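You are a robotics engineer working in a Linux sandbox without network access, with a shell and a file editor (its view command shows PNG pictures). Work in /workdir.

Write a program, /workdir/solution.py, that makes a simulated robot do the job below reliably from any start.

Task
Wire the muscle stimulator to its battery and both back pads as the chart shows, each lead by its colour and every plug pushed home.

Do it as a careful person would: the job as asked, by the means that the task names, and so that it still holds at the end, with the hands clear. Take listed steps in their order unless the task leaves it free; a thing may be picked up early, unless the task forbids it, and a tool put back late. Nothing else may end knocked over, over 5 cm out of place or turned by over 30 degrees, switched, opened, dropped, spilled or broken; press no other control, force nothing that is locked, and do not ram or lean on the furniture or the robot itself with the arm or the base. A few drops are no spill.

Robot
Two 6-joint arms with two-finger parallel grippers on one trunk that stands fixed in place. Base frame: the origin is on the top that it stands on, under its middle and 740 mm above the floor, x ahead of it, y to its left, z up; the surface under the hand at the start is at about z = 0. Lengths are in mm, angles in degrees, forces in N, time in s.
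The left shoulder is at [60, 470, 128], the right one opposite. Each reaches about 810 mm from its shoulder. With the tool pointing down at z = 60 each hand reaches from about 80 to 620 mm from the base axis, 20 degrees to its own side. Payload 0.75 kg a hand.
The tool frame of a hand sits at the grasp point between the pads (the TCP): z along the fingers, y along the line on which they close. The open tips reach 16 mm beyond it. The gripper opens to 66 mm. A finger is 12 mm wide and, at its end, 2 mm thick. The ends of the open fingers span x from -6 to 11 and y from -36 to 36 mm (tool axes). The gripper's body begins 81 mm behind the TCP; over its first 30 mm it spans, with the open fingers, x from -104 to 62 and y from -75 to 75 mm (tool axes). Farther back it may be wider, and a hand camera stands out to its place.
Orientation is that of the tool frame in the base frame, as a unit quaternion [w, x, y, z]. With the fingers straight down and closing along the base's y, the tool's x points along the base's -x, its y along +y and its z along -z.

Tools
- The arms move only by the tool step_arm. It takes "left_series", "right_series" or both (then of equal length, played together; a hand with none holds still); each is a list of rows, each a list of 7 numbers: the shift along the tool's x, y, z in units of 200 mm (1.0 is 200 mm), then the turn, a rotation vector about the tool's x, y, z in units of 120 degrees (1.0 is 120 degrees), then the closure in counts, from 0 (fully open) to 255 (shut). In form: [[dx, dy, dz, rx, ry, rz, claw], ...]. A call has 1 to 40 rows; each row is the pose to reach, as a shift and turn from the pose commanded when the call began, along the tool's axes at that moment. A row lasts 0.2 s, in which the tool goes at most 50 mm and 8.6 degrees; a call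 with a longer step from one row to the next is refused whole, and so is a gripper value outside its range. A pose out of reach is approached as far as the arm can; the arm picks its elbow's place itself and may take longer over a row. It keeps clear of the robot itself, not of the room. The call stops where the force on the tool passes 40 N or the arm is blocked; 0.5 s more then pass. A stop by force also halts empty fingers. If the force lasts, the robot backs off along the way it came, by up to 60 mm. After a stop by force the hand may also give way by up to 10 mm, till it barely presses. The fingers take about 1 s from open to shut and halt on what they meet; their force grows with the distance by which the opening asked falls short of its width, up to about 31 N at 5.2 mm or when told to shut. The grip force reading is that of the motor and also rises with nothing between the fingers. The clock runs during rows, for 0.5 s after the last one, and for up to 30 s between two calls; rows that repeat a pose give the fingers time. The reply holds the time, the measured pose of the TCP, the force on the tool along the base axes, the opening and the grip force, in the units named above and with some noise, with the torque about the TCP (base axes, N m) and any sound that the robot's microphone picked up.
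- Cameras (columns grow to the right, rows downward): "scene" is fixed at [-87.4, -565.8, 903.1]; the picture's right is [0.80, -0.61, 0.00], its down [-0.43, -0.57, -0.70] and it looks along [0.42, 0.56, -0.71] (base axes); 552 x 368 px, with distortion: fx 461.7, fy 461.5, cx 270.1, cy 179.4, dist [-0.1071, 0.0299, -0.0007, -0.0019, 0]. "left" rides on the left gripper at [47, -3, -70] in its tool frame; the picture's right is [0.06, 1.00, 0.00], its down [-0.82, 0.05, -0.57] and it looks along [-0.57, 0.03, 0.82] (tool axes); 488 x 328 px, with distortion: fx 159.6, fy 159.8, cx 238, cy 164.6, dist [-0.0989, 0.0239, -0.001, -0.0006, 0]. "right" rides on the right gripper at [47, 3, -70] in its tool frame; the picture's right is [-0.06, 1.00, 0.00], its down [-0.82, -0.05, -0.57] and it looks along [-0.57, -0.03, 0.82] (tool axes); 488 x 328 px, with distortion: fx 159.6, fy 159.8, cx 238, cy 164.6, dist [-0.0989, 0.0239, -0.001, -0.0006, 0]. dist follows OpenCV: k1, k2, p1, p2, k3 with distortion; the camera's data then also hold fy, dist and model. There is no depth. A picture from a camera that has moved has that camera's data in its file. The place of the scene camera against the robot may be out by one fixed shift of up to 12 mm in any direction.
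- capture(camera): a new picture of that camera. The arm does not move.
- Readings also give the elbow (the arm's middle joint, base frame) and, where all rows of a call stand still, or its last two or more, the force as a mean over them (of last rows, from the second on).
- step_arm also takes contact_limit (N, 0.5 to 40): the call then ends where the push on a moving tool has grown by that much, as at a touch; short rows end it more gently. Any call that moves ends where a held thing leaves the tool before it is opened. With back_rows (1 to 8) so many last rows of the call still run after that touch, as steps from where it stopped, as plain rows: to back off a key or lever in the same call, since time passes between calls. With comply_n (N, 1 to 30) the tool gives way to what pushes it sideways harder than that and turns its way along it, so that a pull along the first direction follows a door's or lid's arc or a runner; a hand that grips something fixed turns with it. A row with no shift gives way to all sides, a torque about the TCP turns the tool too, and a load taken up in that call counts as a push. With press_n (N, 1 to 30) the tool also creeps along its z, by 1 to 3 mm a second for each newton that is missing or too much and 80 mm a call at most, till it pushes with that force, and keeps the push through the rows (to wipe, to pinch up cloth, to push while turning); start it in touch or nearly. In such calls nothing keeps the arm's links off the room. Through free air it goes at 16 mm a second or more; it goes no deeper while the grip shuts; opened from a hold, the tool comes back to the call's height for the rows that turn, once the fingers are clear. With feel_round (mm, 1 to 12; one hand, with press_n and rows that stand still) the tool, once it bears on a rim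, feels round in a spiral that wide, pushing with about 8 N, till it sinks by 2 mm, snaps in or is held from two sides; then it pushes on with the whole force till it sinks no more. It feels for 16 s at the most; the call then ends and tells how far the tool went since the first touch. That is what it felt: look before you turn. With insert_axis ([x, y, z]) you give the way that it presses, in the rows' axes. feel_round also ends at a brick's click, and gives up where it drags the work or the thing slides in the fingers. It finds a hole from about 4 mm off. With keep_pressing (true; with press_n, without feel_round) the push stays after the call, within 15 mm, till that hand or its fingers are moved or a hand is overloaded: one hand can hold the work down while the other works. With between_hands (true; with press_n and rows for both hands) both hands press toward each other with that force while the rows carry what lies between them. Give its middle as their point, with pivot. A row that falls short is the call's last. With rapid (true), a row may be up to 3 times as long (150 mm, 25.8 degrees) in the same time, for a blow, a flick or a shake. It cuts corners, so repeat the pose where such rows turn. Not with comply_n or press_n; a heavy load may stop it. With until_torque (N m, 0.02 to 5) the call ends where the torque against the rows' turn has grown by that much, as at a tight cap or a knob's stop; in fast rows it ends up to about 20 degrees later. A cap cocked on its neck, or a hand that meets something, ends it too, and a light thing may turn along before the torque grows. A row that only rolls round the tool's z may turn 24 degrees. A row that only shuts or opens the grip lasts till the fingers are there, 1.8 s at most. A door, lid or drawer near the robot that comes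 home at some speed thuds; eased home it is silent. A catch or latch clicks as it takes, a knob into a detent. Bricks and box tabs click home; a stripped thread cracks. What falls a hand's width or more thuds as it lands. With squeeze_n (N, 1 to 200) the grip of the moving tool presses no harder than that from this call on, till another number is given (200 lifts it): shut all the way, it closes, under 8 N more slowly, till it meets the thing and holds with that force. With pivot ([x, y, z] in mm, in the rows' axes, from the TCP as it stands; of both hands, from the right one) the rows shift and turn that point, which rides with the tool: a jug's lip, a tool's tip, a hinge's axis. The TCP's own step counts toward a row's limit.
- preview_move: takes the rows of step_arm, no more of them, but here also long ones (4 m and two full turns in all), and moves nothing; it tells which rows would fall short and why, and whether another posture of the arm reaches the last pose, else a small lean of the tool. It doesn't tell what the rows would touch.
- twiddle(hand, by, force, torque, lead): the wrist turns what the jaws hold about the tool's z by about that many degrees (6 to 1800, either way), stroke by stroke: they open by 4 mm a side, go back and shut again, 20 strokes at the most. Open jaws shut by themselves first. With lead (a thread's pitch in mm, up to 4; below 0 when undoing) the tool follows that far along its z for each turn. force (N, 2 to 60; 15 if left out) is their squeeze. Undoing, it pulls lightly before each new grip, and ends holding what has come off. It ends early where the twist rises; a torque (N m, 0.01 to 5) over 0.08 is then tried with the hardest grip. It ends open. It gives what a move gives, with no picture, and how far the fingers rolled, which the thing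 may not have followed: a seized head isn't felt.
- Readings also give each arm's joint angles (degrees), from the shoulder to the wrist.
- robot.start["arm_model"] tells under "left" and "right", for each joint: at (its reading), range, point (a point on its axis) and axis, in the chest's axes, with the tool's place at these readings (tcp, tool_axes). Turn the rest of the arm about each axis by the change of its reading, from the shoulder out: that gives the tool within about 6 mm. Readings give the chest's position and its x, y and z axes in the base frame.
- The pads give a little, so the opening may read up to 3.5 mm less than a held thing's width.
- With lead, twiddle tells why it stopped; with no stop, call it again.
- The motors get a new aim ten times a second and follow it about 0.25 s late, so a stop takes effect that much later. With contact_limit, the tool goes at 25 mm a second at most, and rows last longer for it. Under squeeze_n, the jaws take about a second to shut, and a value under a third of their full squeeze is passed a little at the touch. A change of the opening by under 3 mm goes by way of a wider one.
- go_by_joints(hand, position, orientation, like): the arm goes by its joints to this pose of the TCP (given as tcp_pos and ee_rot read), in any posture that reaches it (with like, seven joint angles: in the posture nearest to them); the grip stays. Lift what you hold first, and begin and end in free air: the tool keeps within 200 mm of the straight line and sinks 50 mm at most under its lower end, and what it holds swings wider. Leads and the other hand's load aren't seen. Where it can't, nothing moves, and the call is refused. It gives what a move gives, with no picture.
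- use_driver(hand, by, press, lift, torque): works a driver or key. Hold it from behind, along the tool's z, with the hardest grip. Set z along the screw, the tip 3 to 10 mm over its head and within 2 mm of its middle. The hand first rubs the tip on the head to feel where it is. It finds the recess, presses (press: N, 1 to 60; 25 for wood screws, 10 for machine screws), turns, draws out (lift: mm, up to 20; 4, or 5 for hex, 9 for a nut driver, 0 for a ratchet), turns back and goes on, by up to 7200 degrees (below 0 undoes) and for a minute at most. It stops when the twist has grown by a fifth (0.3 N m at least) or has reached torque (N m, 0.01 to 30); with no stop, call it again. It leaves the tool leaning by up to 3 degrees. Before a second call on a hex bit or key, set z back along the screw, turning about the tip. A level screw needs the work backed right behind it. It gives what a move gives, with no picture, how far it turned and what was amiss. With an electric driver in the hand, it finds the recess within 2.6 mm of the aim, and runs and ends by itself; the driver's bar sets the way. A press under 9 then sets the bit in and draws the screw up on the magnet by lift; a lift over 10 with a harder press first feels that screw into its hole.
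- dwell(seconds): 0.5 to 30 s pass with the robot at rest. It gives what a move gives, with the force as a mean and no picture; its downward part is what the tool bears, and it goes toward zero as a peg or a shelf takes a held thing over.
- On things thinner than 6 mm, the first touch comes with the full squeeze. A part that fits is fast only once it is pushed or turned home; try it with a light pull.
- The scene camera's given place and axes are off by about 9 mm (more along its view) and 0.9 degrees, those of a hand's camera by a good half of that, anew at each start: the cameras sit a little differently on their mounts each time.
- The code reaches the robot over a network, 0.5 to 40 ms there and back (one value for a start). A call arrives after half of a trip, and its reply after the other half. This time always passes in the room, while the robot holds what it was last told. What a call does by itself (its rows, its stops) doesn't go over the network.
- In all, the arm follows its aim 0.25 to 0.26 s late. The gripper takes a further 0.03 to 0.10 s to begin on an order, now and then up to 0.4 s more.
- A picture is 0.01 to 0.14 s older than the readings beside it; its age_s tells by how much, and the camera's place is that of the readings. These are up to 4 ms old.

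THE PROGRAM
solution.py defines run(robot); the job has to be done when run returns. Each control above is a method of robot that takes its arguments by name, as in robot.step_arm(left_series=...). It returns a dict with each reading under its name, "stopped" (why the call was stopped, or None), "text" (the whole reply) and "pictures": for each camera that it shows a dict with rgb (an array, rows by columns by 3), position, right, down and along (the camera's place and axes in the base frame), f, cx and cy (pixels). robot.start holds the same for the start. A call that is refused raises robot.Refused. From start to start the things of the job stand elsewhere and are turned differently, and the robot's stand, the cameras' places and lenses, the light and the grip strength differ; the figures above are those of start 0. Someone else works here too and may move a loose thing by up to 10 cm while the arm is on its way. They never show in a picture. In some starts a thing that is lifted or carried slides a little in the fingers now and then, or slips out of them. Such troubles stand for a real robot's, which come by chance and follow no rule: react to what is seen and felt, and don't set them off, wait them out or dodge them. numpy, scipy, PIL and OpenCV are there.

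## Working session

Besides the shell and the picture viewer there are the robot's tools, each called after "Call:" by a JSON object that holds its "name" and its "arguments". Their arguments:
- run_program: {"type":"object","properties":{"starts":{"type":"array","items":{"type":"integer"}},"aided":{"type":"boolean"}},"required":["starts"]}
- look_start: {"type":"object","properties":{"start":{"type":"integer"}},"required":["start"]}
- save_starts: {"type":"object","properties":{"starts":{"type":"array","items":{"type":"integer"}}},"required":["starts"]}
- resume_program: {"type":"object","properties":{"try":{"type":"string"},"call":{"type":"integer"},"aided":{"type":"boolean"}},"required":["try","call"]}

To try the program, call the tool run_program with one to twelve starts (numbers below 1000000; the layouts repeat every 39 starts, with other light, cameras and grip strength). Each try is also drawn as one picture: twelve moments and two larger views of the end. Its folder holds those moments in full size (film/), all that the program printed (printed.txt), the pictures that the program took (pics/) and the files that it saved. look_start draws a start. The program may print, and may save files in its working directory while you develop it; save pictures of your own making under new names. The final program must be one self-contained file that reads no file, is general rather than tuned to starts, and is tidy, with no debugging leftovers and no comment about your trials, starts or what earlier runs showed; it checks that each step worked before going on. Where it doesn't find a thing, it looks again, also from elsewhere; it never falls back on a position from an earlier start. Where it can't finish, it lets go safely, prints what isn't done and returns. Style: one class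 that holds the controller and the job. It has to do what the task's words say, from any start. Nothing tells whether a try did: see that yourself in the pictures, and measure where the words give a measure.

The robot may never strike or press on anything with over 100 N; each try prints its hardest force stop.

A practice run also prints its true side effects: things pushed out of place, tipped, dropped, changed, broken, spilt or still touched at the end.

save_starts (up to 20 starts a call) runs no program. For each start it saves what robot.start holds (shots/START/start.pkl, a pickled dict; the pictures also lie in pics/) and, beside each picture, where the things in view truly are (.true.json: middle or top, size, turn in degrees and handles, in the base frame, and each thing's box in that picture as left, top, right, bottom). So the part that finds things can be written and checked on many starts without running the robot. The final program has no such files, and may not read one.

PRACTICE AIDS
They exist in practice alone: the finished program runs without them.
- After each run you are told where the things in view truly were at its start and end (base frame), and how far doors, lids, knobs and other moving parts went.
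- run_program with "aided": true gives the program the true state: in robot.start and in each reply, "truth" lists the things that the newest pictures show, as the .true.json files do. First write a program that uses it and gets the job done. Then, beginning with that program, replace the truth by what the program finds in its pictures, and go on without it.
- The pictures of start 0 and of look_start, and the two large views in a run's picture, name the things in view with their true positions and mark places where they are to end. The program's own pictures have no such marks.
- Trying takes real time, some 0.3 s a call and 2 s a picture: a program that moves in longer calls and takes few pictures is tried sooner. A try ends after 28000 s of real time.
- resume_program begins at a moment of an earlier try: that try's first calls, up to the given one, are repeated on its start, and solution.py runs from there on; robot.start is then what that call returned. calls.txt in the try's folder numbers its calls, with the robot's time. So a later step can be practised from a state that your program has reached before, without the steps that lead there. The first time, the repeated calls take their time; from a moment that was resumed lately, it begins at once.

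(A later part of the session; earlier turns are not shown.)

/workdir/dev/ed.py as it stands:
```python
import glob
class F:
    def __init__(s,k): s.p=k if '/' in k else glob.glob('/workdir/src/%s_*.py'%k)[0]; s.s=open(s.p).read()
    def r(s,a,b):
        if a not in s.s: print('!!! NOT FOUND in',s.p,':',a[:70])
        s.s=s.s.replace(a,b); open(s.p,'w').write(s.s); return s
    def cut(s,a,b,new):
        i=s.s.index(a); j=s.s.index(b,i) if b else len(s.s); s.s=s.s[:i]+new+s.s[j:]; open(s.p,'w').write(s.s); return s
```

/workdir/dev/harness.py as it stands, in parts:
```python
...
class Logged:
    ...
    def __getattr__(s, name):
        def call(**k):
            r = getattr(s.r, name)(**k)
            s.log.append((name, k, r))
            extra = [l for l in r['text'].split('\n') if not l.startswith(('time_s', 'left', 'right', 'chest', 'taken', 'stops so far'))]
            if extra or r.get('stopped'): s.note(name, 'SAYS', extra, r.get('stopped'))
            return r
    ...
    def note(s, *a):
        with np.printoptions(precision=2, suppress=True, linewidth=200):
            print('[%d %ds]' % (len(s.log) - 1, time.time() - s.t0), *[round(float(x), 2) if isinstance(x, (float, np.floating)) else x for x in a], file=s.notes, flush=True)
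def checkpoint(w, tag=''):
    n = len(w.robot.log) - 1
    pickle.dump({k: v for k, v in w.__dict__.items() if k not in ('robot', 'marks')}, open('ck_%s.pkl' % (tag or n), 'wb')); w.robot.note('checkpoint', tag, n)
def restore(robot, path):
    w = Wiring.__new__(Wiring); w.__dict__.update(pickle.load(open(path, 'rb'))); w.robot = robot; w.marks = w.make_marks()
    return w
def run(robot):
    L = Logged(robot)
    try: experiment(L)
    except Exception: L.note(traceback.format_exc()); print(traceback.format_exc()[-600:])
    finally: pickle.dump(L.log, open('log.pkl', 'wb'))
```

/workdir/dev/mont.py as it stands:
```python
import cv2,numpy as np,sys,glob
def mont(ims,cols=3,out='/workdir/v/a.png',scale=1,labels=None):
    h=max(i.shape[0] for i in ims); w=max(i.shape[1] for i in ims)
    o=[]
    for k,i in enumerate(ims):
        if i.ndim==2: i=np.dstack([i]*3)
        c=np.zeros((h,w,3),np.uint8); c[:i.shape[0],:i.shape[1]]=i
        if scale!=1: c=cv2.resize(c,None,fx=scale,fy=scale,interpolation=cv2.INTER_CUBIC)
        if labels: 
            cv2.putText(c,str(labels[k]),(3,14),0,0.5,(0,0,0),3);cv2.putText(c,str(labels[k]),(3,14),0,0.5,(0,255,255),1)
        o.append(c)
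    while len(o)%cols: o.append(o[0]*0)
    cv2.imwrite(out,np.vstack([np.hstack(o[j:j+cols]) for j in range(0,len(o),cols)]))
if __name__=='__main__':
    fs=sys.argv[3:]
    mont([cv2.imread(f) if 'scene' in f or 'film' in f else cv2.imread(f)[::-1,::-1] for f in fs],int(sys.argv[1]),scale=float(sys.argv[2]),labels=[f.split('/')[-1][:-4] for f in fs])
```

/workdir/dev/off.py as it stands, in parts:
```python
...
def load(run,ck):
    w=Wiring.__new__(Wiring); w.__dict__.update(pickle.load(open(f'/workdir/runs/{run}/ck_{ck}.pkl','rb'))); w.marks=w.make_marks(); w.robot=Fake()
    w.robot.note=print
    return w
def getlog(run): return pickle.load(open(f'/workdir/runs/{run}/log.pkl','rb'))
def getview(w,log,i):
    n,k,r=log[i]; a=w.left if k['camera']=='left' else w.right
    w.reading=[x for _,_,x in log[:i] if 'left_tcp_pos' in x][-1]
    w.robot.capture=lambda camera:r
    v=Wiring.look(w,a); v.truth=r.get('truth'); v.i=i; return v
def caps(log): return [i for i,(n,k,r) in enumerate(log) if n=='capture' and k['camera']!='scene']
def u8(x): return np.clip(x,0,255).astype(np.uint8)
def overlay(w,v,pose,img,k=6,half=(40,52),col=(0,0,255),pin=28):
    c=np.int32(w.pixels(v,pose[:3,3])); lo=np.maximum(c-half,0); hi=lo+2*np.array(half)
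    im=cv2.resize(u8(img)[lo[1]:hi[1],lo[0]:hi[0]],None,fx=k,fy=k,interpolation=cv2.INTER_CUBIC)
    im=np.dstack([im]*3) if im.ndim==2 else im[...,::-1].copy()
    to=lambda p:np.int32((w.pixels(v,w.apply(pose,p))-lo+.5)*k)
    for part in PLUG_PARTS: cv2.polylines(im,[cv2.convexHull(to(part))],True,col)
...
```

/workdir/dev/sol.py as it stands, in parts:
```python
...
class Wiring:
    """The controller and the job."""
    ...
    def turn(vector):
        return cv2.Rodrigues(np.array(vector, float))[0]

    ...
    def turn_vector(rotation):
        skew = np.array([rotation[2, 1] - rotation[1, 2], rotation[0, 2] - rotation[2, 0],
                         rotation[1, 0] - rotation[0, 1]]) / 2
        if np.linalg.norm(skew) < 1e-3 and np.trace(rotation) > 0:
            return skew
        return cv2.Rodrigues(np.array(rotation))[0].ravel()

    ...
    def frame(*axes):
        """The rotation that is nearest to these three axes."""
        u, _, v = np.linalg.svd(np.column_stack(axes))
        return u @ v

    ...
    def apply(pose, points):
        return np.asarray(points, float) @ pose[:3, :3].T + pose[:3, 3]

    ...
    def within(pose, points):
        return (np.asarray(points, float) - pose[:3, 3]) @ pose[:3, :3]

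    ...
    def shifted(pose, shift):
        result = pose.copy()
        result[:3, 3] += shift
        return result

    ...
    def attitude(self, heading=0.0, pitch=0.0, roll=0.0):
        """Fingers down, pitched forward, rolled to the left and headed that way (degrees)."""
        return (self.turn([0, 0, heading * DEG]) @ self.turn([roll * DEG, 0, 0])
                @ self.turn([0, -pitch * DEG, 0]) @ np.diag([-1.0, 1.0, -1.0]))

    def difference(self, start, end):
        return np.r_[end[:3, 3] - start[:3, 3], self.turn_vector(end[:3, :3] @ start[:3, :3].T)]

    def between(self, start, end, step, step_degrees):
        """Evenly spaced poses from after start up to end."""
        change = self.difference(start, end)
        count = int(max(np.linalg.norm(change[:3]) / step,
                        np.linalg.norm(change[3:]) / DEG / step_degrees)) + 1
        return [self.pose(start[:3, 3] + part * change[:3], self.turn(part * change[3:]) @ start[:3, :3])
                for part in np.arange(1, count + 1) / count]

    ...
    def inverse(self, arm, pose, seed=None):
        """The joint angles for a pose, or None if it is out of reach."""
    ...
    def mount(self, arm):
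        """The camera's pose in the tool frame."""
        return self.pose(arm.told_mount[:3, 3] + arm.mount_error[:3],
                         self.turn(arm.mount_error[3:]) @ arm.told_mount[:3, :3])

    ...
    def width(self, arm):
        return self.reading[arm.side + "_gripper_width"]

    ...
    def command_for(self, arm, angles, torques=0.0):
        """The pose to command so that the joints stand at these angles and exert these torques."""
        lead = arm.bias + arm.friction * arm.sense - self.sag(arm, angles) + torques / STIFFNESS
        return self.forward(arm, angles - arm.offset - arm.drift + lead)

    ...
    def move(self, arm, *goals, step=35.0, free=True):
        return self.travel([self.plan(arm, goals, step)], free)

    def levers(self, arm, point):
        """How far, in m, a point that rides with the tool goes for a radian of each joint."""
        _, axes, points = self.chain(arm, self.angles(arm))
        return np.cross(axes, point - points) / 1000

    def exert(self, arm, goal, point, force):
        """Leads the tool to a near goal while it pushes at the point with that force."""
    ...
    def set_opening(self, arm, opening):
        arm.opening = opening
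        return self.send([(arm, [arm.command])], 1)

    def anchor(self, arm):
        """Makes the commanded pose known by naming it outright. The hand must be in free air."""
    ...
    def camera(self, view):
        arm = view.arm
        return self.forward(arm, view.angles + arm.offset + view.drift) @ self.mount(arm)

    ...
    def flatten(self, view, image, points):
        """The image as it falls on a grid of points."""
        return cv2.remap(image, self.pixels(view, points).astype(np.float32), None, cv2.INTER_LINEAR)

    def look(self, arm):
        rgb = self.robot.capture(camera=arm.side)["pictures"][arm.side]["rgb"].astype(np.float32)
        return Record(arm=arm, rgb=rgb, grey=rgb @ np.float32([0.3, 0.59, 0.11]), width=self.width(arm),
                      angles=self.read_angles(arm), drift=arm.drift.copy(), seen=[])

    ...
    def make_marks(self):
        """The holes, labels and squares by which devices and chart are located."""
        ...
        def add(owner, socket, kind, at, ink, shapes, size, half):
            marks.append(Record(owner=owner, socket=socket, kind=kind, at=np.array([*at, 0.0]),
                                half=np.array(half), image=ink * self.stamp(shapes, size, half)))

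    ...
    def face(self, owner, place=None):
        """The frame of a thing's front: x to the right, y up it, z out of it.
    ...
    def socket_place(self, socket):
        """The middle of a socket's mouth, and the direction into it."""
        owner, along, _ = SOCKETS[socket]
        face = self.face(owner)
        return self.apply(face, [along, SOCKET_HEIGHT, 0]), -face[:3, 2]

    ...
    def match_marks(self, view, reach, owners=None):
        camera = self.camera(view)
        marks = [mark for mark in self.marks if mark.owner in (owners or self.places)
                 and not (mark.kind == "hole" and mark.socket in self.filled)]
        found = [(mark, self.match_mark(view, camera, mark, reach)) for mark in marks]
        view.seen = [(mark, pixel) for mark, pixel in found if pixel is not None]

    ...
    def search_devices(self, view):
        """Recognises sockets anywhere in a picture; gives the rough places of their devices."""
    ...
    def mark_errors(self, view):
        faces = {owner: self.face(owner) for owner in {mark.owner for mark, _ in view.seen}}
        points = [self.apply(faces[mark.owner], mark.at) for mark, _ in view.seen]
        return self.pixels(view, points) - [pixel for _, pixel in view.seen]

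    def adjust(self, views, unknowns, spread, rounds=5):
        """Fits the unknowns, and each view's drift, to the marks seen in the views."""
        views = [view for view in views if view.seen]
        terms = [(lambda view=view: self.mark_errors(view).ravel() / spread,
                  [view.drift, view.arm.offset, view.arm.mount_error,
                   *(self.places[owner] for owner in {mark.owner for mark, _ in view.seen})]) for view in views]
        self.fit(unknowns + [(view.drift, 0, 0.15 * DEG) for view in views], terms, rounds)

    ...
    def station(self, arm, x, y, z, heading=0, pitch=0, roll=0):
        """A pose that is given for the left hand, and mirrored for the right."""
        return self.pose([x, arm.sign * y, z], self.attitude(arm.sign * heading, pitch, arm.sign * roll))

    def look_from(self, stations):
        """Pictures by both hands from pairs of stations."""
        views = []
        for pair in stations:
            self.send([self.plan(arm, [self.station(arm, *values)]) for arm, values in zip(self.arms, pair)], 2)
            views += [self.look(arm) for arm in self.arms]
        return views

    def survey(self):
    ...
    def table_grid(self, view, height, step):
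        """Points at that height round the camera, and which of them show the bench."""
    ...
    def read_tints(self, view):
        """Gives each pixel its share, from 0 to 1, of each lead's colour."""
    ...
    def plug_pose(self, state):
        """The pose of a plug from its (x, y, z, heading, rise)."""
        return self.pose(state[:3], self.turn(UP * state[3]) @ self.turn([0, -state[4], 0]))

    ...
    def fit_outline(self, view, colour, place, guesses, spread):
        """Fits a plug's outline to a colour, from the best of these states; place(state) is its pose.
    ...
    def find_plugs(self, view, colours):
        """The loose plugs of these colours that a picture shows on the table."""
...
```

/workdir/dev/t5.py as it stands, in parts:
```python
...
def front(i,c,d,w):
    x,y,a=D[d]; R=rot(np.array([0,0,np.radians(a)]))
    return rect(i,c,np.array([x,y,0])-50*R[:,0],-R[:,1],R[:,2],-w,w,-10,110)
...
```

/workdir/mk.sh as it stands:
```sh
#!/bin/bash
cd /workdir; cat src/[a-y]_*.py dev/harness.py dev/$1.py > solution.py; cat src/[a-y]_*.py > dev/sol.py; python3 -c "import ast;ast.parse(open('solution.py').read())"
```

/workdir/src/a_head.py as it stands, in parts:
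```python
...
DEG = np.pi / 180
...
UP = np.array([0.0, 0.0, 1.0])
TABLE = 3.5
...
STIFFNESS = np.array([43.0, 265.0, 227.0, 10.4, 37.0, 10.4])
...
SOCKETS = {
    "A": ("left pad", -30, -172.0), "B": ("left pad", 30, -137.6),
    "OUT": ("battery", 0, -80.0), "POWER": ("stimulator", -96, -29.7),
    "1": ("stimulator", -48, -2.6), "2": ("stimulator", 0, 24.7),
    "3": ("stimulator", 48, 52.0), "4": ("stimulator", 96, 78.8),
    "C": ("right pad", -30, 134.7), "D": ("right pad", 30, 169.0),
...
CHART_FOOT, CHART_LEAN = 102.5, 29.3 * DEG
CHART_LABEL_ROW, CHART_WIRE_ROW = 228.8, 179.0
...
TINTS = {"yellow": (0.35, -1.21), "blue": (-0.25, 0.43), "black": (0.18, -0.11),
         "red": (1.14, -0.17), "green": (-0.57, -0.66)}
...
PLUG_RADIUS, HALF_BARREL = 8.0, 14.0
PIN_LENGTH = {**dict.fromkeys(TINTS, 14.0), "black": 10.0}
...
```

View /workdir/v/a.png

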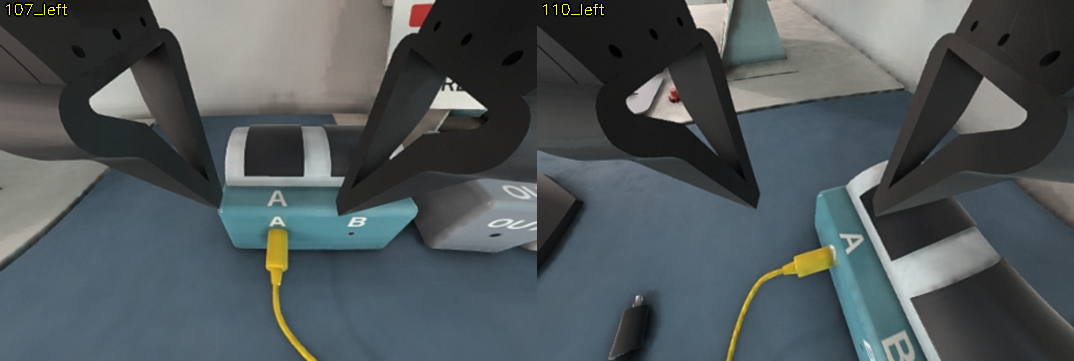

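```bash
cd /workdir; cat > src/f_hand.py <<'E'

    # ------------------------------------------------------------------ choosing poses

    def clearance(self, pose, opening, spare=None):
        """How far the hand stays from devices, chart, trunk and the plugs in all sockets but one."""
        fingers = self.fingers(opening)
        part = np.linspace(0, 1, 12)[:, None, None, None]
        points = self.apply(pose, np.vstack([(part * fingers + (1 - part) * fingers[:, :1]).reshape(-1, 3), BODY]))
        gaps = [self.within(self.face("chart"), points)[:, 2], np.hypot(points[:, 0], points[:, 1]) - TRUNK_RADIUS]
        for owner, (half_width, height, hump) in DEVICES.items():
            across, up, out = self.within(self.face(owner), points).T
            gaps.append(np.max([abs(across) - half_width, up - height - np.clip(-out - 15, 0, hump), out], axis=0))
        for socket in self.filled - {spare}:
            mouth, inward = self.socket_place(socket)
            nearest = mouth - np.outer(np.clip((mouth - points) @ inward, 0, 30), inward)
            gaps.append(np.linalg.norm(points - nearest, axis=1) - PLUG_RADIUS)
        return np.min(gaps)

    def reaches(self, arm, pose):
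        wrist = self.apply(pose, [0, 0, -HAND_LENGTH])
        return np.linalg.norm(wrist - arm.points[1]) < ARM_REACH and self.inverse(arm, pose) is not None

    def allowed(self, arm, pose):
        """Asks the robot whether it could take a pose near its own base."""
        if np.linalg.norm(pose[:2, 3] - arm.points[0, :2]) > 300:
            return True
        rows = self.rows(arm, [self.command_for(arm, self.inverse(arm, pose))])
        try:
            return "every row is in reach" in self.robot.preview_move(**{arm.side + "_series": rows})["text"]
        except self.robot.Refused:
            return False

    def grasp_pose(self, plug, way):
        """The tool's pose round a lying plug, with the fingertips just over the table."""
        rotation = self.attitude(plug.heading / DEG + way.flip, way.pitch, way.roll)
        lowest = (self.fingers(2 * PLUG_RADIUS) @ rotation[2]).min()
        depth = (PLUG_RADIUS + lowest - TIP_GAP) / rotation[2, 2]
        return self.pose([*plug.place[:2], TABLE + PLUG_RADIUS] - rotation @ [0.5, 0, depth], rotation)

    def choose_grasp(self, arms, plug, flips):
        """The easiest way for one of these arms to take a plug, or None."""
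        ways = []
        for flip, pitch, roll in itertools.product(flips, (15, 8, 28, 42, -10), (0, 8, -8, 16, -16, 25, -25)):
            way = Record(flip=flip, pitch=pitch, roll=roll, opening=GRIP_OPENING - abs(roll) / 6)
            pose = self.grasp_pose(plug, way)
            above = self.shifted(pose, -HOVER * pose[:3, 2])
            gap = min(self.clearance(step, way.opening) for step in [pose, *self.between(pose, above, 30, 10)])
            cost = abs(roll) + 1.5 * abs(pitch - GRIP_PITCH) + flip / 4 + 8 * max(4 - gap, 0)
            ways += [(cost + np.linalg.norm(plug.place - arm.points[1]) / 20, arm, way, pose, above)
                     for arm in arms if gap > -4 and (pitch > 0 or len(flips) > 1)]
        for _, arm, way, pose, above in sorted(ways, key=lambda entry: entry[0]):
            if self.reaches(arm, pose) and self.reaches(arm, above) and self.allowed(arm, pose):
                return Record(arm=arm, **vars(way))
        return None

    def slack(self, socket):
        """How far a socket can give way before its device stands against the batten."""
        return max(self.places["chart"][0] - CHART_SETBACK - self.socket_place(socket)[0][0], 0)

    def seat(self, socket, back=0.0, roll=0.0):
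        """The pose of a plug that stands so far out of its home in a socket."""
        mouth, inward = self.socket_place(socket)
        rotation = np.column_stack([inward, np.cross(UP, inward), UP]) @ self.turn([roll * DEG, 0, 0])
        return self.pose(mouth - (HALF_BARREL + back) * inward, rotation)

    def usual_grip(self):
        """A well held plug's pose in the tool frame."""
        return self.pose([0.5, 0, 11], self.attitude(0, GRIP_PITCH).T)

    def roll_for(self, arm, socket):
        """The least lean to its own side (degrees) with which an arm serves a socket, or None."""
        for roll in -arm.sign * np.arange(0, 25, 4):
            if self.reaches(arm, self.seat(socket, -self.slack(socket) - 10, roll) @ np.linalg.inv(self.usual_grip())):
                return roll
        return None

    # ------------------------------------------------------------------ taking and laying down

    def rise(self, arm):
        """Draws the hand back along its fingers, then up to where it passes over everything."""
        for _ in range(2):
            pose = self.tool(arm)
            missing = TRAVEL_HEIGHT - pose[2, 3]
            if missing > 12:
                clear = self.shifted(pose, -min(missing, HOVER) * pose[:3, 2])
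                clear = clear if self.reaches(arm, clear) else self.shifted(pose, missing / 2 * UP)
                self.move(arm, clear, self.shifted(clear, (TRAVEL_HEIGHT - clear[2, 3]) * UP), step=20, free=False)
        if not arm.command_known:
            self.anchor(arm)

    def park(self, arm):
        rest = self.station(arm, *REST)
        if np.linalg.norm(self.tool(arm)[:3, 3] - rest[:3, 3]) > 20:
            self.rise(arm)
            self.move(arm, rest)

    def go(self, arm, goal):
        """Takes a hand to a pose by a way over everything, with the other arm out of the way."""
        self.park(self.right if arm is self.left else self.left)
        change = self.difference(self.tool(arm), goal)
        if np.linalg.norm(change[:2]) < 25 and np.linalg.norm(change[3:]) < 20 * DEG:
            arrived = self.move(arm, goal, step=20)
        else:
            self.rise(arm)
            over = self.shifted(goal, max(TRAVEL_HEIGHT - goal[2, 3], 0) * UP)
            arrived = self.move(arm, over, goal, step=25 if arm.held else 35)
        if not arrived:
            raise self.Setback(f"the {arm.side} hand was stopped on its way")

    def settle(self, arm, goal, point, tolerance, tries=6):
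        """Moves until a point of the tool is at its goal within the tolerance along each tool axis."""
        for _ in range(tries):
            if not self.move(arm, goal, step=12):
                raise self.Setback(f"the {arm.side} hand was stopped near its goal")
            if (abs(self.within(goal, self.apply(self.tool(arm), point)) - point) < tolerance).all():
                return

    def sight(self, arm, plug, reach):
        """Looks for a plug near where it was last seen."""
        near = [other for other in self.note_plugs(self.look(arm), [plug.colour])
                if np.linalg.norm(other.place - plug.place) < reach]
        return max(near, key=lambda other: other.score, default=None)

    def take(self, plug, way):
        """Picks a plug up from the table."""
        arm, goal = way.arm, self.grasp_pose(plug, way)
        arm.opening = way.opening
        self.go(arm, self.shifted(goal, goal[:3, :3] @ [-16, 0, -HOVER]))
        seen = self.sight(arm, plug, 30)
        if seen is None:
            self.plugs = [other for other in self.plugs if other is not plug]
            raise self.Setback(f"the {plug.colour} plug is not where it was seen")
        turned = np.cos(seen.heading - plug.heading) < np.cos(15 * DEG)
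        if turned or np.linalg.norm(seen.place - plug.place) > 10:
            raise self.Setback(f"the {plug.colour} plug has moved")
        goal = self.grasp_pose(seen, way)
        self.settle(arm, self.shifted(goal, -24 * goal[:3, 2]), [0, 0, 12], [2, 1.5, 3], 3)
        seen = self.sight(arm, seen, 6) or seen
        goal = self.grasp_pose(seen, way)
        self.settle(arm, self.shifted(goal, -8 * goal[:3, 2]), [0, 0, 12], [1.3, 1.3, 1], 3)
        self.move(arm, goal, step=5, free=False)
        self.set_opening(arm, 0)
        lying = self.within(self.tool(arm) @ self.pose(0, self.attitude()), [*seen.place[:2], TABLE + PLUG_RADIUS])
        state = [lying[0], 0, lying[2], way.flip * DEG, way.pitch * DEG * (1 if way.flip else -1)]
        arm.held = Record(colour=plug.colour, state=np.array(state))
        self.plugs = [other for other in self.plugs
                      if other.colour != plug.colour or np.linalg.norm(other.place - seen.place) > 15]
        self.rise(arm)
        self.check_grip(self.look(arm))

    def grip(self, state):
        """A held plug's pose in the tool frame."""
        return self.pose(0, self.attitude()) @ self.plug_pose(state)

    def check_grip(self, view):
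        """Measures how the plug sits in the fingers now."""
        arm, held = view.arm, view.arm.held
        if view.width < 11:
            raise self.Setback(f"the {held.colour} plug is not in the fingers")
        self.read_tints(view)
        tool = self.camera(view) @ np.linalg.inv(self.mount(arm))
        guesses = [held.state + [along, 0, 0, 0, 0] for along in (0, -4, 4, -8, 8)]
        state, score = self.fit_outline(view, held.colour, lambda state: tool @ self.grip(state), guesses,
                                        [1.5, 0.2, 0.4, 0.3 * DEG, DEG])
        if score < 0.3:
            raise self.Setback(f"the {held.colour} plug does not sit well in the fingers")
        held.state = state

    def lay(self, arm, place, heading):
        """Lays the held plug on the table and lets go."""
        grip = self.grip(arm.held.state)
        goal = self.plug_pose([*place[:2], TABLE + PLUG_RADIUS + 1, heading, 0]) @ np.linalg.inv(grip)
        goal[2, 3] += max(TABLE + TIP_GAP - self.apply(goal, self.fingers(GRIP_OPENING))[..., 2].min(), 0)
        self.go(arm, self.shifted(goal, 20 * UP))
        self.move(arm, goal, step=7, free=False)
        self.let_go(arm)

    def let_go(self, arm):
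        """Opens the fingers, draws back, and notes where the plug has come to lie."""
        colour, arm.held = arm.held.colour, None
        self.set_opening(arm, GRIP_OPENING)
        self.rise(arm)
        self.set_opening(arm, FULL_OPENING)
        self.note_plugs(self.look(arm), [colour])

    def lay_near(self, arm, across):
        """Lays the held plug on the clearest spot at about that y."""
        middle = np.array([self.places["chart"][0] - CHART_SETBACK - 145, across])
        self.go(arm, self.pose([middle[0] + 10, across + 50 * arm.sign, 170], self.attitude(0, 8)))
        view = self.look(arm)
        self.check_grip(view)
        grid, shown = self.table_grid(view, TABLE + 2, 3.0)
        others = sum(share for colour, share in view.shares.items() if colour != arm.held.colour)
        room = 3 * cv2.distanceTransform(np.uint8(shown & (self.flatten(view, others, grid) < 0.3)), cv2.DIST_L2, 5)
        merit = np.minimum(room, 28) - np.abs(grid[..., :2] - middle) @ [0.04, 0.12]
        heading = 30 * DEG * arm.sign
        for place in grid.reshape(-1, 3)[np.argsort(-merit.ravel())[:1500:5]]:
            goal = self.plug_pose([*place + 6 * UP, heading, 0]) @ np.linalg.inv(self.grip(arm.held.state))
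            if self.reaches(arm, self.shifted(goal, 40 * UP)) and self.clearance(goal, GRIP_OPENING) > 15:
                return self.lay(arm, place, heading)
        raise self.Setback(f"no room to lay the {arm.held.colour} plug down")

    # ------------------------------------------------------------------ plugging in

    def line_up(self, arm, socket, roll, gap, tolerance, lift=0.0):
        """Holds the pin's tip that far before a socket."""
        grip, pin = self.grip(arm.held.state), PIN_LENGTH[arm.held.colour]
        goal = self.shifted(self.seat(socket, pin + gap, roll) @ np.linalg.inv(grip), lift * UP)
        if self.inverse(arm, goal) is None:
            raise self.Setback(f"socket {socket} is out of reach")
        if np.linalg.norm(self.difference(self.tool(arm), goal)[1:3]) > 20:
            self.go(arm, goal)
        self.settle(arm, goal, self.apply(grip, [HALF_BARREL + pin, 0, 0]), tolerance * np.array([2, 1, 1]))

    def follow_socket(self, arm, socket):
        """Sights the socket between the fingers. False if it is not where it was."""
        view, owner = self.look(arm), SOCKETS[socket][0]
        self.check_grip(view)
        self.match_marks(view, 6, [owner])
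        own = [mark.socket == socket for mark, _ in view.seen]
        if not any(own) or np.abs(self.mark_errors(view)[own]).max(1).min() > 3.5:
            return False
        place = self.places[owner]
        self.adjust([view], [(place, place.copy(), [0.7, 0.7, 0.2 * DEG])], 0.2)
        arm.drift = view.drift.copy()
        return True

    def push(self, arm, socket, roll):
        """Pushes the held plug in until it snaps home, or until it goes no farther.

        The joints are soft, so what the plug falls short of each step is kept as a force along its axis.
        A loose device slides back and squares up against the batten; the hand turns with it.
        """
        grip, pin = self.grip(arm.held.state), PIN_LENGTH[arm.held.colour]
        mouth, inward = self.socket_place(socket)
        place, slack = self.places[SOCKETS[socket][0]], self.slack(socket)

        def shoulder():
            return self.apply(self.tool(arm) @ grip, [HALF_BARREL, 0, 0])

        start = point = shoulder()
        force, heading, self.snapped = 0.0, place[2], False
        for _ in range(70):
            pushed = (point - mouth) @ inward + 4
            heading = place[2] * np.clip(1 - pushed / (slack + 2), 0, 1)
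            ahead, step = self.ahead(heading), 3.0 if force < 5 else 1.5
            aside = point - start - (point - start) @ inward * inward
            goal = self.pose(point - aside * (1 if pushed < -6 else 0.3) + (step - HALF_BARREL) * ahead,
                             self.turn(heading * UP) @ self.turn([roll * DEG, 0, 0]))
            going = self.exert(arm, goal @ np.linalg.inv(grip), point, force * ahead)
            moved, point = (shoulder() - point) @ ahead, shoulder()
            if self.snapped or not going or force > PUSH_FORCE or pushed > slack + 12 or self.width(arm) < 11:
                break
            give = 1000 * (np.square(self.levers(arm, point) @ ahead) / STIFFNESS).sum()
            force = max(force + (3 - moved) / give * (1 if force < 5 else 1.5), 0)
        self.exert(arm, self.tool(arm), point, np.zeros(3))
        depth = (point - mouth) @ inward + pin
        if self.snapped or depth > pin:
            hole = point + (0 if self.snapped else 5) * self.ahead(heading)
            place[:] = *(hole + SOCKETS[socket][1] * self.ahead(heading + np.pi / 2))[:2], heading
        return depth

    def push_again(self, arm, socket, roll, gap):
        """Takes a plug that sticks in its socket afresh, squarely, and pushes it on."""
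        grip = self.usual_grip()
        self.settle(arm, self.seat(socket, gap, roll) @ np.linalg.inv(grip), grip[:3, 3], [1.5, 0.8, 0.8])
        self.set_opening(arm, 0)
        arm.held = Record(colour=self.wiring[socket], state=np.array([-0.5, 0, -11, 0, -GRIP_PITCH * DEG]))
        self.push(arm, socket, roll)

    def plug_in(self, arm, socket):
        """Puts the held plug into a socket and lets go of it there."""
        pin = PIN_LENGTH[arm.held.colour]
        for lift in (0, 0, 2, -2, 0):
            roll = self.roll_for(arm, socket)
            if roll is None:
                raise self.Setback(f"socket {socket} is out of reach")
            if self.clearance(self.seat(socket, 2, roll) @ np.linalg.inv(self.grip(arm.held.state)), 16) < 0:
                raise self.Setback(f"the {arm.held.colour} plug sits askew in the fingers")
            self.line_up(arm, socket, roll, 40, 3)
            if not self.follow_socket(arm, socket):
                self.find_device(arm, socket)
                continue
            for gap, tolerance in ((16, 1.5), (8, 1)):
                self.line_up(arm, socket, roll, gap, tolerance)
                self.follow_socket(arm, socket)
            self.line_up(arm, socket, roll, 3, 0.6, lift)
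            backed = self.slack(socket) < 3
            depth = self.push(arm, socket, roll)
            if self.snapped or (backed and depth > 0.6 * pin):
                self.filled.add(socket)
                return self.leave_plug(arm)
            self.move(arm, self.shifted(self.tool(arm), -30 * self.socket_place(socket)[1]), step=4, free=False)
            self.find_device(arm, socket)
        raise self.Setback(f"the {arm.held.colour} plug did not go into socket {socket}")

    def leave_plug(self, arm):
        arm.held = None
        self.set_opening(arm, GRIP_OPENING)
        self.rise(arm)
E
cat > src/g_job.py <<'E'

    # ------------------------------------------------------------------ the job

    def read_chart(self, views):
        """The colour of the wire that the chart draws to each socket."""
        sums = np.zeros((len(SOCKETS), len(TINTS)))
        points = self.apply(self.face("chart"), [[(across, row, 0) for row in CHART_WIRE_ROWS]
                                                 for _, _, across in SOCKETS.values()])
        for view in views:
            self.read_tints(view)
            sums += np.transpose([self.flatten(view, view.shares[colour] * view.open, points).mean(1)
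                                  for colour in TINTS])
        choice = linear_sum_assignment(np.repeat(sums, 2, axis=1), maximize=True)[1]
        return {socket: list(TINTS)[column // 2] for socket, column in zip(SOCKETS, choice)}

    def note_plugs(self, view, colours):
        """Updates the list of loose plugs from a picture, and gives those that it shows."""
        found = self.find_plugs(view, colours)
        eye = self.camera(view)[:3, 3]
        for socket in self.filled:
            seated = self.seat(socket)[:3, 3]
            behind = eye + (seated - eye) * (TABLE + PLUG_RADIUS - eye[2]) / (seated[2] - eye[2])
            found = [plug for plug in found
                     if plug.colour != self.wiring[socket] or np.linalg.norm(plug.place - behind) > 30]
        for plug in found:
            same = [other for other in self.plugs
                    if other.colour == plug.colour and np.linalg.norm(other.place - plug.place) < 30]
            if all(self.merit(plug) > self.merit(other) - 0.1 or plug.range < 180 for other in same):
                self.plugs = [other for other in self.plugs if not any(other is twin for twin in same)] + [plug]
        return found

    @staticmethod
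    def merit(plug):
        return plug.score - plug.range / 1500

    def empty_sockets(self, colour):
        return [socket for socket in SOCKETS if self.wiring[socket] == colour and socket not in self.filled]

    def loose_plugs(self, colour):
        """The likeliest sightings of a lead's loose plugs, from left to right."""
        plugs = sorted((plug for plug in self.plugs if plug.colour == colour), key=self.merit, reverse=True)
        return sorted(plugs[:len(self.empty_sockets(colour))], key=lambda plug: -plug.place[1])

    def scan(self, colours):
        """Looks over the table with both hands until the loose plugs of these colours are seen well."""
        for arm in self.arms:
            arm.opening = FULL_OPENING
            self.park(arm)
        self.scans += 1
        shift = np.array([0, 25, -15, 20, 0]) * (self.scans % 3 - 1)
        for pair in zip(SCAN_STATIONS + shift, np.roll(SCAN_STATIONS, 3, axis=0) + shift):
            for view in self.look_from([pair]):
                self.note_plugs(view, [colour for colour in TINTS if self.empty_sockets(colour)])
            if all(sum(plug.score > 0.7 for plug in self.loose_plugs(colour)) == len(self.empty_sockets(colour))
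                   for colour in colours):
                return

    def refresh_devices(self, view, owner):
        """Updates the devices' places from a picture. True if this one was seen well."""
        for wide in (False, True):
            if wide:
                sightings = [place for name, place in self.search_devices(view) if name == owner]
                view.seen = [(mark, pixel) for mark, pixel in view.seen if mark.owner == owner]
                if not sightings:
                    return False
            before, place = self.places[owner].copy(), self.places[owner]
            for reach, spread in ((0 if wide else 8, 2), (4, 0.5), (3, 0.15)):
                if reach:
                    self.match_marks(view, reach, [owner, "chart"])
                self.adjust([view], [(place, before, [40, 40, 0.2] if wide else [5, 5, 0.05])], spread)
            errors = self.mark_errors(view) if view.seen else []
            if sum(mark.owner == owner and np.linalg.norm(error) < 0.6
                   for (mark, _), error in zip(view.seen, errors)) >= 2:
                return True
            place[:] = before
        return False

    def look_at(self, arm, socket, back, aside, height, pitch):
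        """A picture of a socket from before it."""
        mouth = self.socket_place(socket)[0]
        for nearer in range(0, 300, 20):
            across = aside + arm.sign * nearer
            goal = self.pose([mouth[0] - back, mouth[1] + across, height],
                             self.attitude(-np.arctan2(across, back + 60) / DEG, pitch))
            if self.reaches(arm, goal):
                break
        self.go(arm, goal)
        return self.look(arm)

    def find_device(self, arm, socket):
        """Measures the place of a socket's device anew."""
        owner = SOCKETS[socket][0]
        for back, aside, height in ((110, 0, 130), (170, 50, 170), (200, -60, 170)):
            if self.refresh_devices(self.look_at(arm, socket, back, aside, height, 45), owner):
                return
        raise self.Setback(f"the {owner} is not to be seen")

    def plug_gap(self, view, socket):
        """How far the plug in a socket stands out of its home, or None if none is seen there."""
        self.read_tints(view)
        seat = self.seat(socket)
        state, score = self.fit_outline(view, self.wiring[socket], lambda state: seat @ self.plug_pose(state),
                                        [[-gap, 0, 0, 0, 0] for gap in (0, 4, 8)], [4, 1.5, 0.1, DEG, 0.2 * DEG])
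        return -state[0] if score > 0.3 else None

    def inspect(self, arm, socket):
        """Looks at a filled socket, from a second side if need be; gives its plug's gap or None."""
        arm.opening = FULL_OPENING
        for back, aside, height, pitch in ((50, 0, 125, 25), (70, 30 * arm.sign, 130, 35), (30, -25, 125, 15)):
            view = self.look_at(arm, socket, back, aside, height, pitch)
            if self.refresh_devices(view, SOCKETS[socket][0]):
                gap = self.plug_gap(view, socket)
                if gap is not None:
                    return gap
        return None

    def make_sure(self, arm, socket):
        """Checks that a plug is home, and pushes it on while it is not."""
        for _ in range(3):
            gap, roll = self.inspect(arm, socket), self.roll_for(arm, socket)
            if gap is None:
                self.filled.discard(socket)
                raise self.Setback(f"no {self.wiring[socket]} plug is seen in socket {socket}")
            if gap < (3 if self.snapped else 1.5) or roll is None:
                break
            arm.opening = GRIP_OPENING
            goal = self.seat(socket, gap, roll) @ np.linalg.inv(self.usual_grip())
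            self.go(arm, self.shifted(goal, -45 * goal[:3, 2]))
            self.push_again(arm, socket, roll, gap)
            self.leave_plug(arm)
        else:
            raise self.Setback(f"the plug in socket {socket} is not home")
        self.home.add(socket)

    def servers(self, socket):
        """The arms that can plug into a socket, the nearer one first."""
        across = self.socket_place(socket)[0][1]
        return [arm for arm in sorted(self.arms, key=lambda arm: -arm.sign * across)
                if self.roll_for(arm, socket) is not None]

    def next_plug(self, colour):
        """Does one step for a lead: a plug goes into its socket, or to where it can be taken for that."""
        sockets = self.empty_sockets(colour)
        if len(self.loose_plugs(colour)) < len(sockets):
            self.scan([colour])
        plugs = self.loose_plugs(colour)
        if not plugs:
            raise self.Setback(f"no loose {colour} plug is to be seen")
        if len(plugs) < len(sockets):
            sockets.sort(key=lambda socket: abs(self.socket_place(socket)[0][1] - plugs[0].place[1]))
        # The end goes first that leaves the lead slacker, so that it does not drag the other.
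        plug, socket, _ = min(zip(plugs, sockets, plugs[::-1]),
                              key=lambda ends: np.linalg.norm(self.socket_place(ends[1])[0] - ends[2].place))
        servers = self.servers(socket)
        way = self.choose_grasp(servers, plug, [0])
        if way:
            self.take(plug, way)
            self.plug_in(way.arm, socket)
            self.make_sure(way.arm, socket)
            return
        way = self.choose_grasp(self.arms, plug, [0, 180])
        if not way or not servers:
            raise self.Setback(f"the {colour} plug or socket {socket} is out of reach")
        self.take(plug, way)
        self.lay_near(way.arm, 200 * way.arm.sign if any(way.arm is arm for arm in servers) else -35 * way.arm.sign)

    def free_hands(self):
        """After a setback: lays down what is held, and lifts the hands."""
        for arm in self.arms:
            if arm.held and self.width(arm) > 3:
                try:
                    self.lay_near(arm, arm.sign * np.clip(arm.sign * self.tool(arm)[1, 3], 60, 250))
                except self.Setback:
                    self.rise(arm)
                    spot = [self.places["chart"][0] - CHART_SETBACK - 150, 150 * arm.sign]
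                    self.move(arm, self.pose([*spot, TRAVEL_HEIGHT], self.attitude()), step=25)
                    self.move(arm, self.pose([*spot, TABLE + 30], self.attitude()), step=12, free=False)
            if arm.held:
                self.let_go(arm)
            self.rise(arm)

    def attempt(self, step, *arguments):
        try:
            step(*arguments)
        except self.Setback as setback:
            print(f"Setback: {setback}.")
            self.free_hands()

    def work(self):
        views = self.survey()
        self.wiring = self.read_chart(views)
        for view in views:
            self.note_plugs(view, TINTS)
        self.scan(TINTS)
        # Leads that lie near the devices go first, so that no finished lead hangs over them.
        order = sorted(TINTS, key=lambda colour: -np.mean([plug.place[0] for plug in self.loose_plugs(colour)] or [0]))
        for _ in range(3):
            for colour in order:
                for _ in range(8):
                    if self.empty_sockets(colour):
                        self.attempt(self.next_plug, colour)
            for socket in SOCKETS:
                if socket in self.filled:
                    self.snapped = socket in self.home
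                    self.home.discard(socket)
                    self.attempt(self.make_sure, self.servers(socket)[0], socket)
            if len(self.home) == len(SOCKETS):
                break
        for arm in self.arms:
            self.park(arm)
        missing = [f"{self.wiring[socket]} in {socket}" for socket in SOCKETS if socket not in self.home]
        print("Not done: " + ", ".join(missing) if missing else "All ten plugs are home.")
E
cd dev; python3 - <<'E'
from ed import F
F('a').r('''# The devices: half width and height. All are equally deep, with the sockets in the front.
DEVICES = {"left pad": (75, 70), "battery": (35, 80), "stimulator": (125, 85), "right pad": (75, 70)}
HALF_DEPTH = 50.0
''','''ARM_REACH, HAND_LENGTH, TRUNK_RADIUS = 582.0, 200.0, 45.0

# Stations of the left hand as (x, y, z, heading, pitch), the angles in degrees.
REST = (290, 420, 210, 0, 0)
SCAN_STATIONS = np.array([(350, 380, 190, 0, 18), (270, 380, 190, 0, 8), (240, 380, 190, 0, -12),
                          (240, 130, 190, 0, -12), (270, 130, 190, 0, 8), (350, 130, 190, 0, 18)])
TRAVEL_HEIGHT, HOVER, TIP_GAP = 112.0, 70.0, 1.5
GRIP_PITCH, GRIP_OPENING, PUSH_FORCE = 15, 28.0, 11.0

# The devices: half width, height of the front, and of a hump behind it.
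DEVICES = {"left pad": (75, 70, 26), "battery": (35, 80, 0), "stimulator": (125, 85, 0), "right pad": (75, 70, 26)}
''').r("CHART_FOOT, CHART_LEAN = 102.5, 29.3 * DEG","CHART_FOOT, CHART_LEAN, CHART_SETBACK = 102.5, 29.3 * DEG, 168.0").r("CHART_LABEL_ROW, CHART_WIRE_ROW = 228.8, 179.0","CHART_LABEL_ROW, CHART_WIRE_ROWS = 228.8, (177, 181, 199)").r("FULL_OPENING = 66.0\n",'''BODY = np.array([(x, y, -81) for x in (-35, 0, 35) for y in (-75, -50, 50, 75)]
                + [(x, y, z) for x, z in ((-104, -81), (-70, -81), (45, -62), (65, -70)) for y in (-25, 25)])
FULL_OPENING = 66.0
''')
F('b').r('''    def __init__(self''','''    class Setback(Exception):
        """A step did not work out."""

    def __init__(self''').r('''        self.filled = {}
        self.plugs = []
''','''        self.wiring = {}
        self.plugs = []
        self.filled, self.home = set(), set()
        self.snapped = False
        self.scans = 0
''')
F('c').cut("    def send(","        tracks = []",'''    def rows(self, arm, poses):
        claw = float(np.clip(255 * (1 - arm.opening / FULL_OPENING), 0, 255))
        steps = [np.linalg.inv(arm.command) @ pose for pose in poses]
        return [np.r_[step[:3, 3] / 200, self.turn_vector(step[:3, :3]) / (120 * DEG), claw].tolist() for step in steps]

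    def send(self, commands, hold=0):
        """Plays (arm, commanded poses) pairs together. False if the robot stopped on the way."""
''').cut("                claw = float","                arm.command = part","""                part = [track[min(k, len(track) - 1)] for k in range(first, min(first + 20, count))]
                series[arm.side + "_series"] = self.rows(arm, part)
""").r('''            if self.reading["stopped"]:
''','''            self.snapped |= "snap" in self.reading["text"]
            if self.reading["stopped"]:
''').r('''            if last is None:
                break''','''            if last is None:
                continue''')
F('e').r("(half_width, _) in","(half_width, _, _) in")
E
grep -n "chart" ../runs/005_start21/notes.txt | head -3; python3 - <<'E'
from off import *
w=load('005_start21','survey'); print(w.places)
log=getlog('010_start21'); print([ (k,v) for n,_,r in log for k,v in r.items() if 'heard' in k])
E
```

```text
7:[20 26s] chart [602.74  36.64] 0.04
{'battery': array([432.66, 177.46,  -0.07]), 'right pad': array([ 434.62, -231.96,    0.  ]), 'stimulator': array([434.55,  -7.83,   0.  ]), 'left pad': array([417.16, 316.96,   0.18]), 'chart': array([552.74,  36.61,   0.  ])}
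[('heard', 'snap')]
```

```bash
cd /workdir/dev; python3 - <<'E'
from ed import F
F('a').r("29.3 * DEG, 168.0","29.3 * DEG, 118.0")
F('/workdir/dev/harness.py').r("s.log.append((name, k, r))","s.log.append((name, k, {a: b for a, b in r.items() if a not in ('pictures', 'text')}))").r("            if extra or r.get('stopped'): s.note(name, 'SAYS', extra, r.get('stopped'))","            if extra or r.get('stopped'): s.note(name, 'SAYS', str(extra)[:130])").cut("def restore(","def run(",'''def restore(robot, path):
    w = Traced.__new__(Traced); w.__dict__.update(pickle.load(open(path, 'rb'))); w.robot = robot; w.marks = w.make_marks()
    return w
def P(p): return p and '%s(%.0f,%.0f h%.0f s%.2f)' % (p.colour, *p.place[:2], p.heading / DEG, p.score)
class Traced(Wiring):
    def N(s, *a): s.robot.note(*a)
    def next_plug(s, colour):
        checkpoint(s); pickle.dump(s.robot.log, open('log.pkl', 'wb'))
        s.N('== NEXT', colour, s.empty_sockets(colour), [P(p) for p in s.loose_plugs(colour)]); return super().next_plug(colour)
    def attempt(s, step, *a):
        def wrapped(*a):
            try: step(*a)
            except s.Setback as e:
                s.N('SETBACK', e); s.count = getattr(s, 'count', 0) + 1
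                if s.count > LIMIT or os.path.exists('/workdir/STOP'): raise RuntimeError('too many')
                raise
        if os.path.exists('/workdir/STOP'): raise RuntimeError('stop')
        return super().attempt(wrapped, *a)
    def calibrate(s, views):
        r = super().calibrate(views); s.N('calibrate', r, {o[:5]: (p / [1, 1, DEG]).round(1).tolist() for o, p in s.places.items()}); return r
    def read_chart(s, views):
        r = super().read_chart(views); s.N('chart', ' '.join(k + v[:3] for k, v in r.items())); return r
    def note_plugs(s, view, colours):
        r = super().note_plugs(view, colours)
        if r or len(colours) == 1: s.N('  saw', *map(P, r))
        return r
    def take(s, plug, way):
        s.N('take', P(plug), way.arm.side, way.flip, way.pitch, way.roll); return super().take(plug, way)
    def set_opening(s, arm, o):
        r = super().set_opening(arm, o)
        if o == 0: s.N('  closed', s.width(arm), s.reading[arm.side + '_gripper_force'], s.tool(arm)[:3, 3], s.reading[arm.side + '_ft_force'])
        return r
    def fit_outline(s, *a):
        r = super().fit_outline(*a); s.last_fit = r; return r
    def check_grip(s, view):
        old = view.arm.held.state; s.last_fit = (old, -1)
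        try: return super().check_grip(view)
        finally: s.N('  grip', old / [1, 1, 1, DEG, DEG], '->', s.last_fit[0] / [1, 1, 1, DEG, DEG], s.last_fit[1], view.width)
    def follow_socket(s, arm, socket):
        a = s.within(s.tool(arm), s.socket_place(socket)[0]); r = super().follow_socket(arm, socket)
        s.N('  follow', r, s.within(s.tool(arm), s.socket_place(socket)[0]) - a); return r
    def settle(s, arm, goal, point, *a):
        n = len(s.robot.log); super().settle(arm, goal, point, *a)
        s.N('  settle', len(s.robot.log) - n, s.within(goal, s.apply(s.tool(arm), point)) - point)
    def push(s, arm, socket, roll):
        s.N('push', socket, arm.side, roll, 'slack', s.slack(socket)); s.frame0 = s.seat(socket)
        r = super().push(arm, socket, roll); s.N('PUSHED', socket, r, s.snapped); return r
    def exert(s, arm, goal, point, force):
        r = super().exert(arm, goal, point, force); p = np.linalg.inv(s.frame0) @ s.tool(arm) @ s.grip(arm.held.state)
        t = [(np.int32(t['centre']).tolist(), t['tilt']) for t in s.reading.get('truth', []) if t['name'] == arm.held.colour + ' plug' and np.linalg.norm(t['centre'] - point) < 35]
        s.N('    f %.1f' % np.linalg.norm(force), p[:3, 3].round(1), (p[1:3, 0] / DEG).round(1), np.int32(s.reading[arm.side + '_ft_force']), *t); return r
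    def refresh_devices(s, view, owner):
        a = s.places[owner].copy(); r = super().refresh_devices(view, owner)
        s.N('  refresh', owner, r, (s.places[owner] - a) / [1, 1, DEG], sum(m.owner == owner for m, _ in view.seen)); return r
    def plug_gap(s, view, socket):
        r = super().plug_gap(view, socket); s.N('GAP', socket, r, s.last_fit[0][:2], s.last_fit[1]); return r
    def lay(s, arm, place, heading):
        s.N('lay', arm.side, place[:2]); return super().lay(arm, place, heading)
LIMIT = 6
''')
F('/workdir/dev/off.py').cut("def getlog","def caps",'''def getlog(run):
    import glob
    log=pickle.load(open(f'/workdir/runs/{run}/log.pkl','rb')); c=caps(log)
    fs=sorted([f for f in glob.glob(f'/workdir/runs/{run}/pics/*.png') if 'scene' not in f and '/000_' not in f],key=lambda f:int(f.split('/')[-1].split('_')[0]))
    if log[0][2]['time_s']>1: fs=fs[-len(c):]
    for i,f in zip(c,fs): log[i][2]['file']=f
    return log
def getview(w,log,i):
    n,k,r=log[i]; a=w.left if k['camera']=='left' else w.right
    w.reading=[x for _,_,x in log[:i] if 'left_tcp_pos' in x][-1]
    w.robot.capture=lambda camera:r if 'pictures' in r else {'pictures':{camera:{'rgb':cv2.imread(r['file'])[...,::-1]}}}
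    v=Wiring.look(w,a); v.truth=r.get('truth'); v.i=i; return v
''')
E
cat > x3.py <<'E'
def experiment(L):
    Traced(L).work()
E
cd ..; ./mk.sh x3
```

```text
(no output)
```

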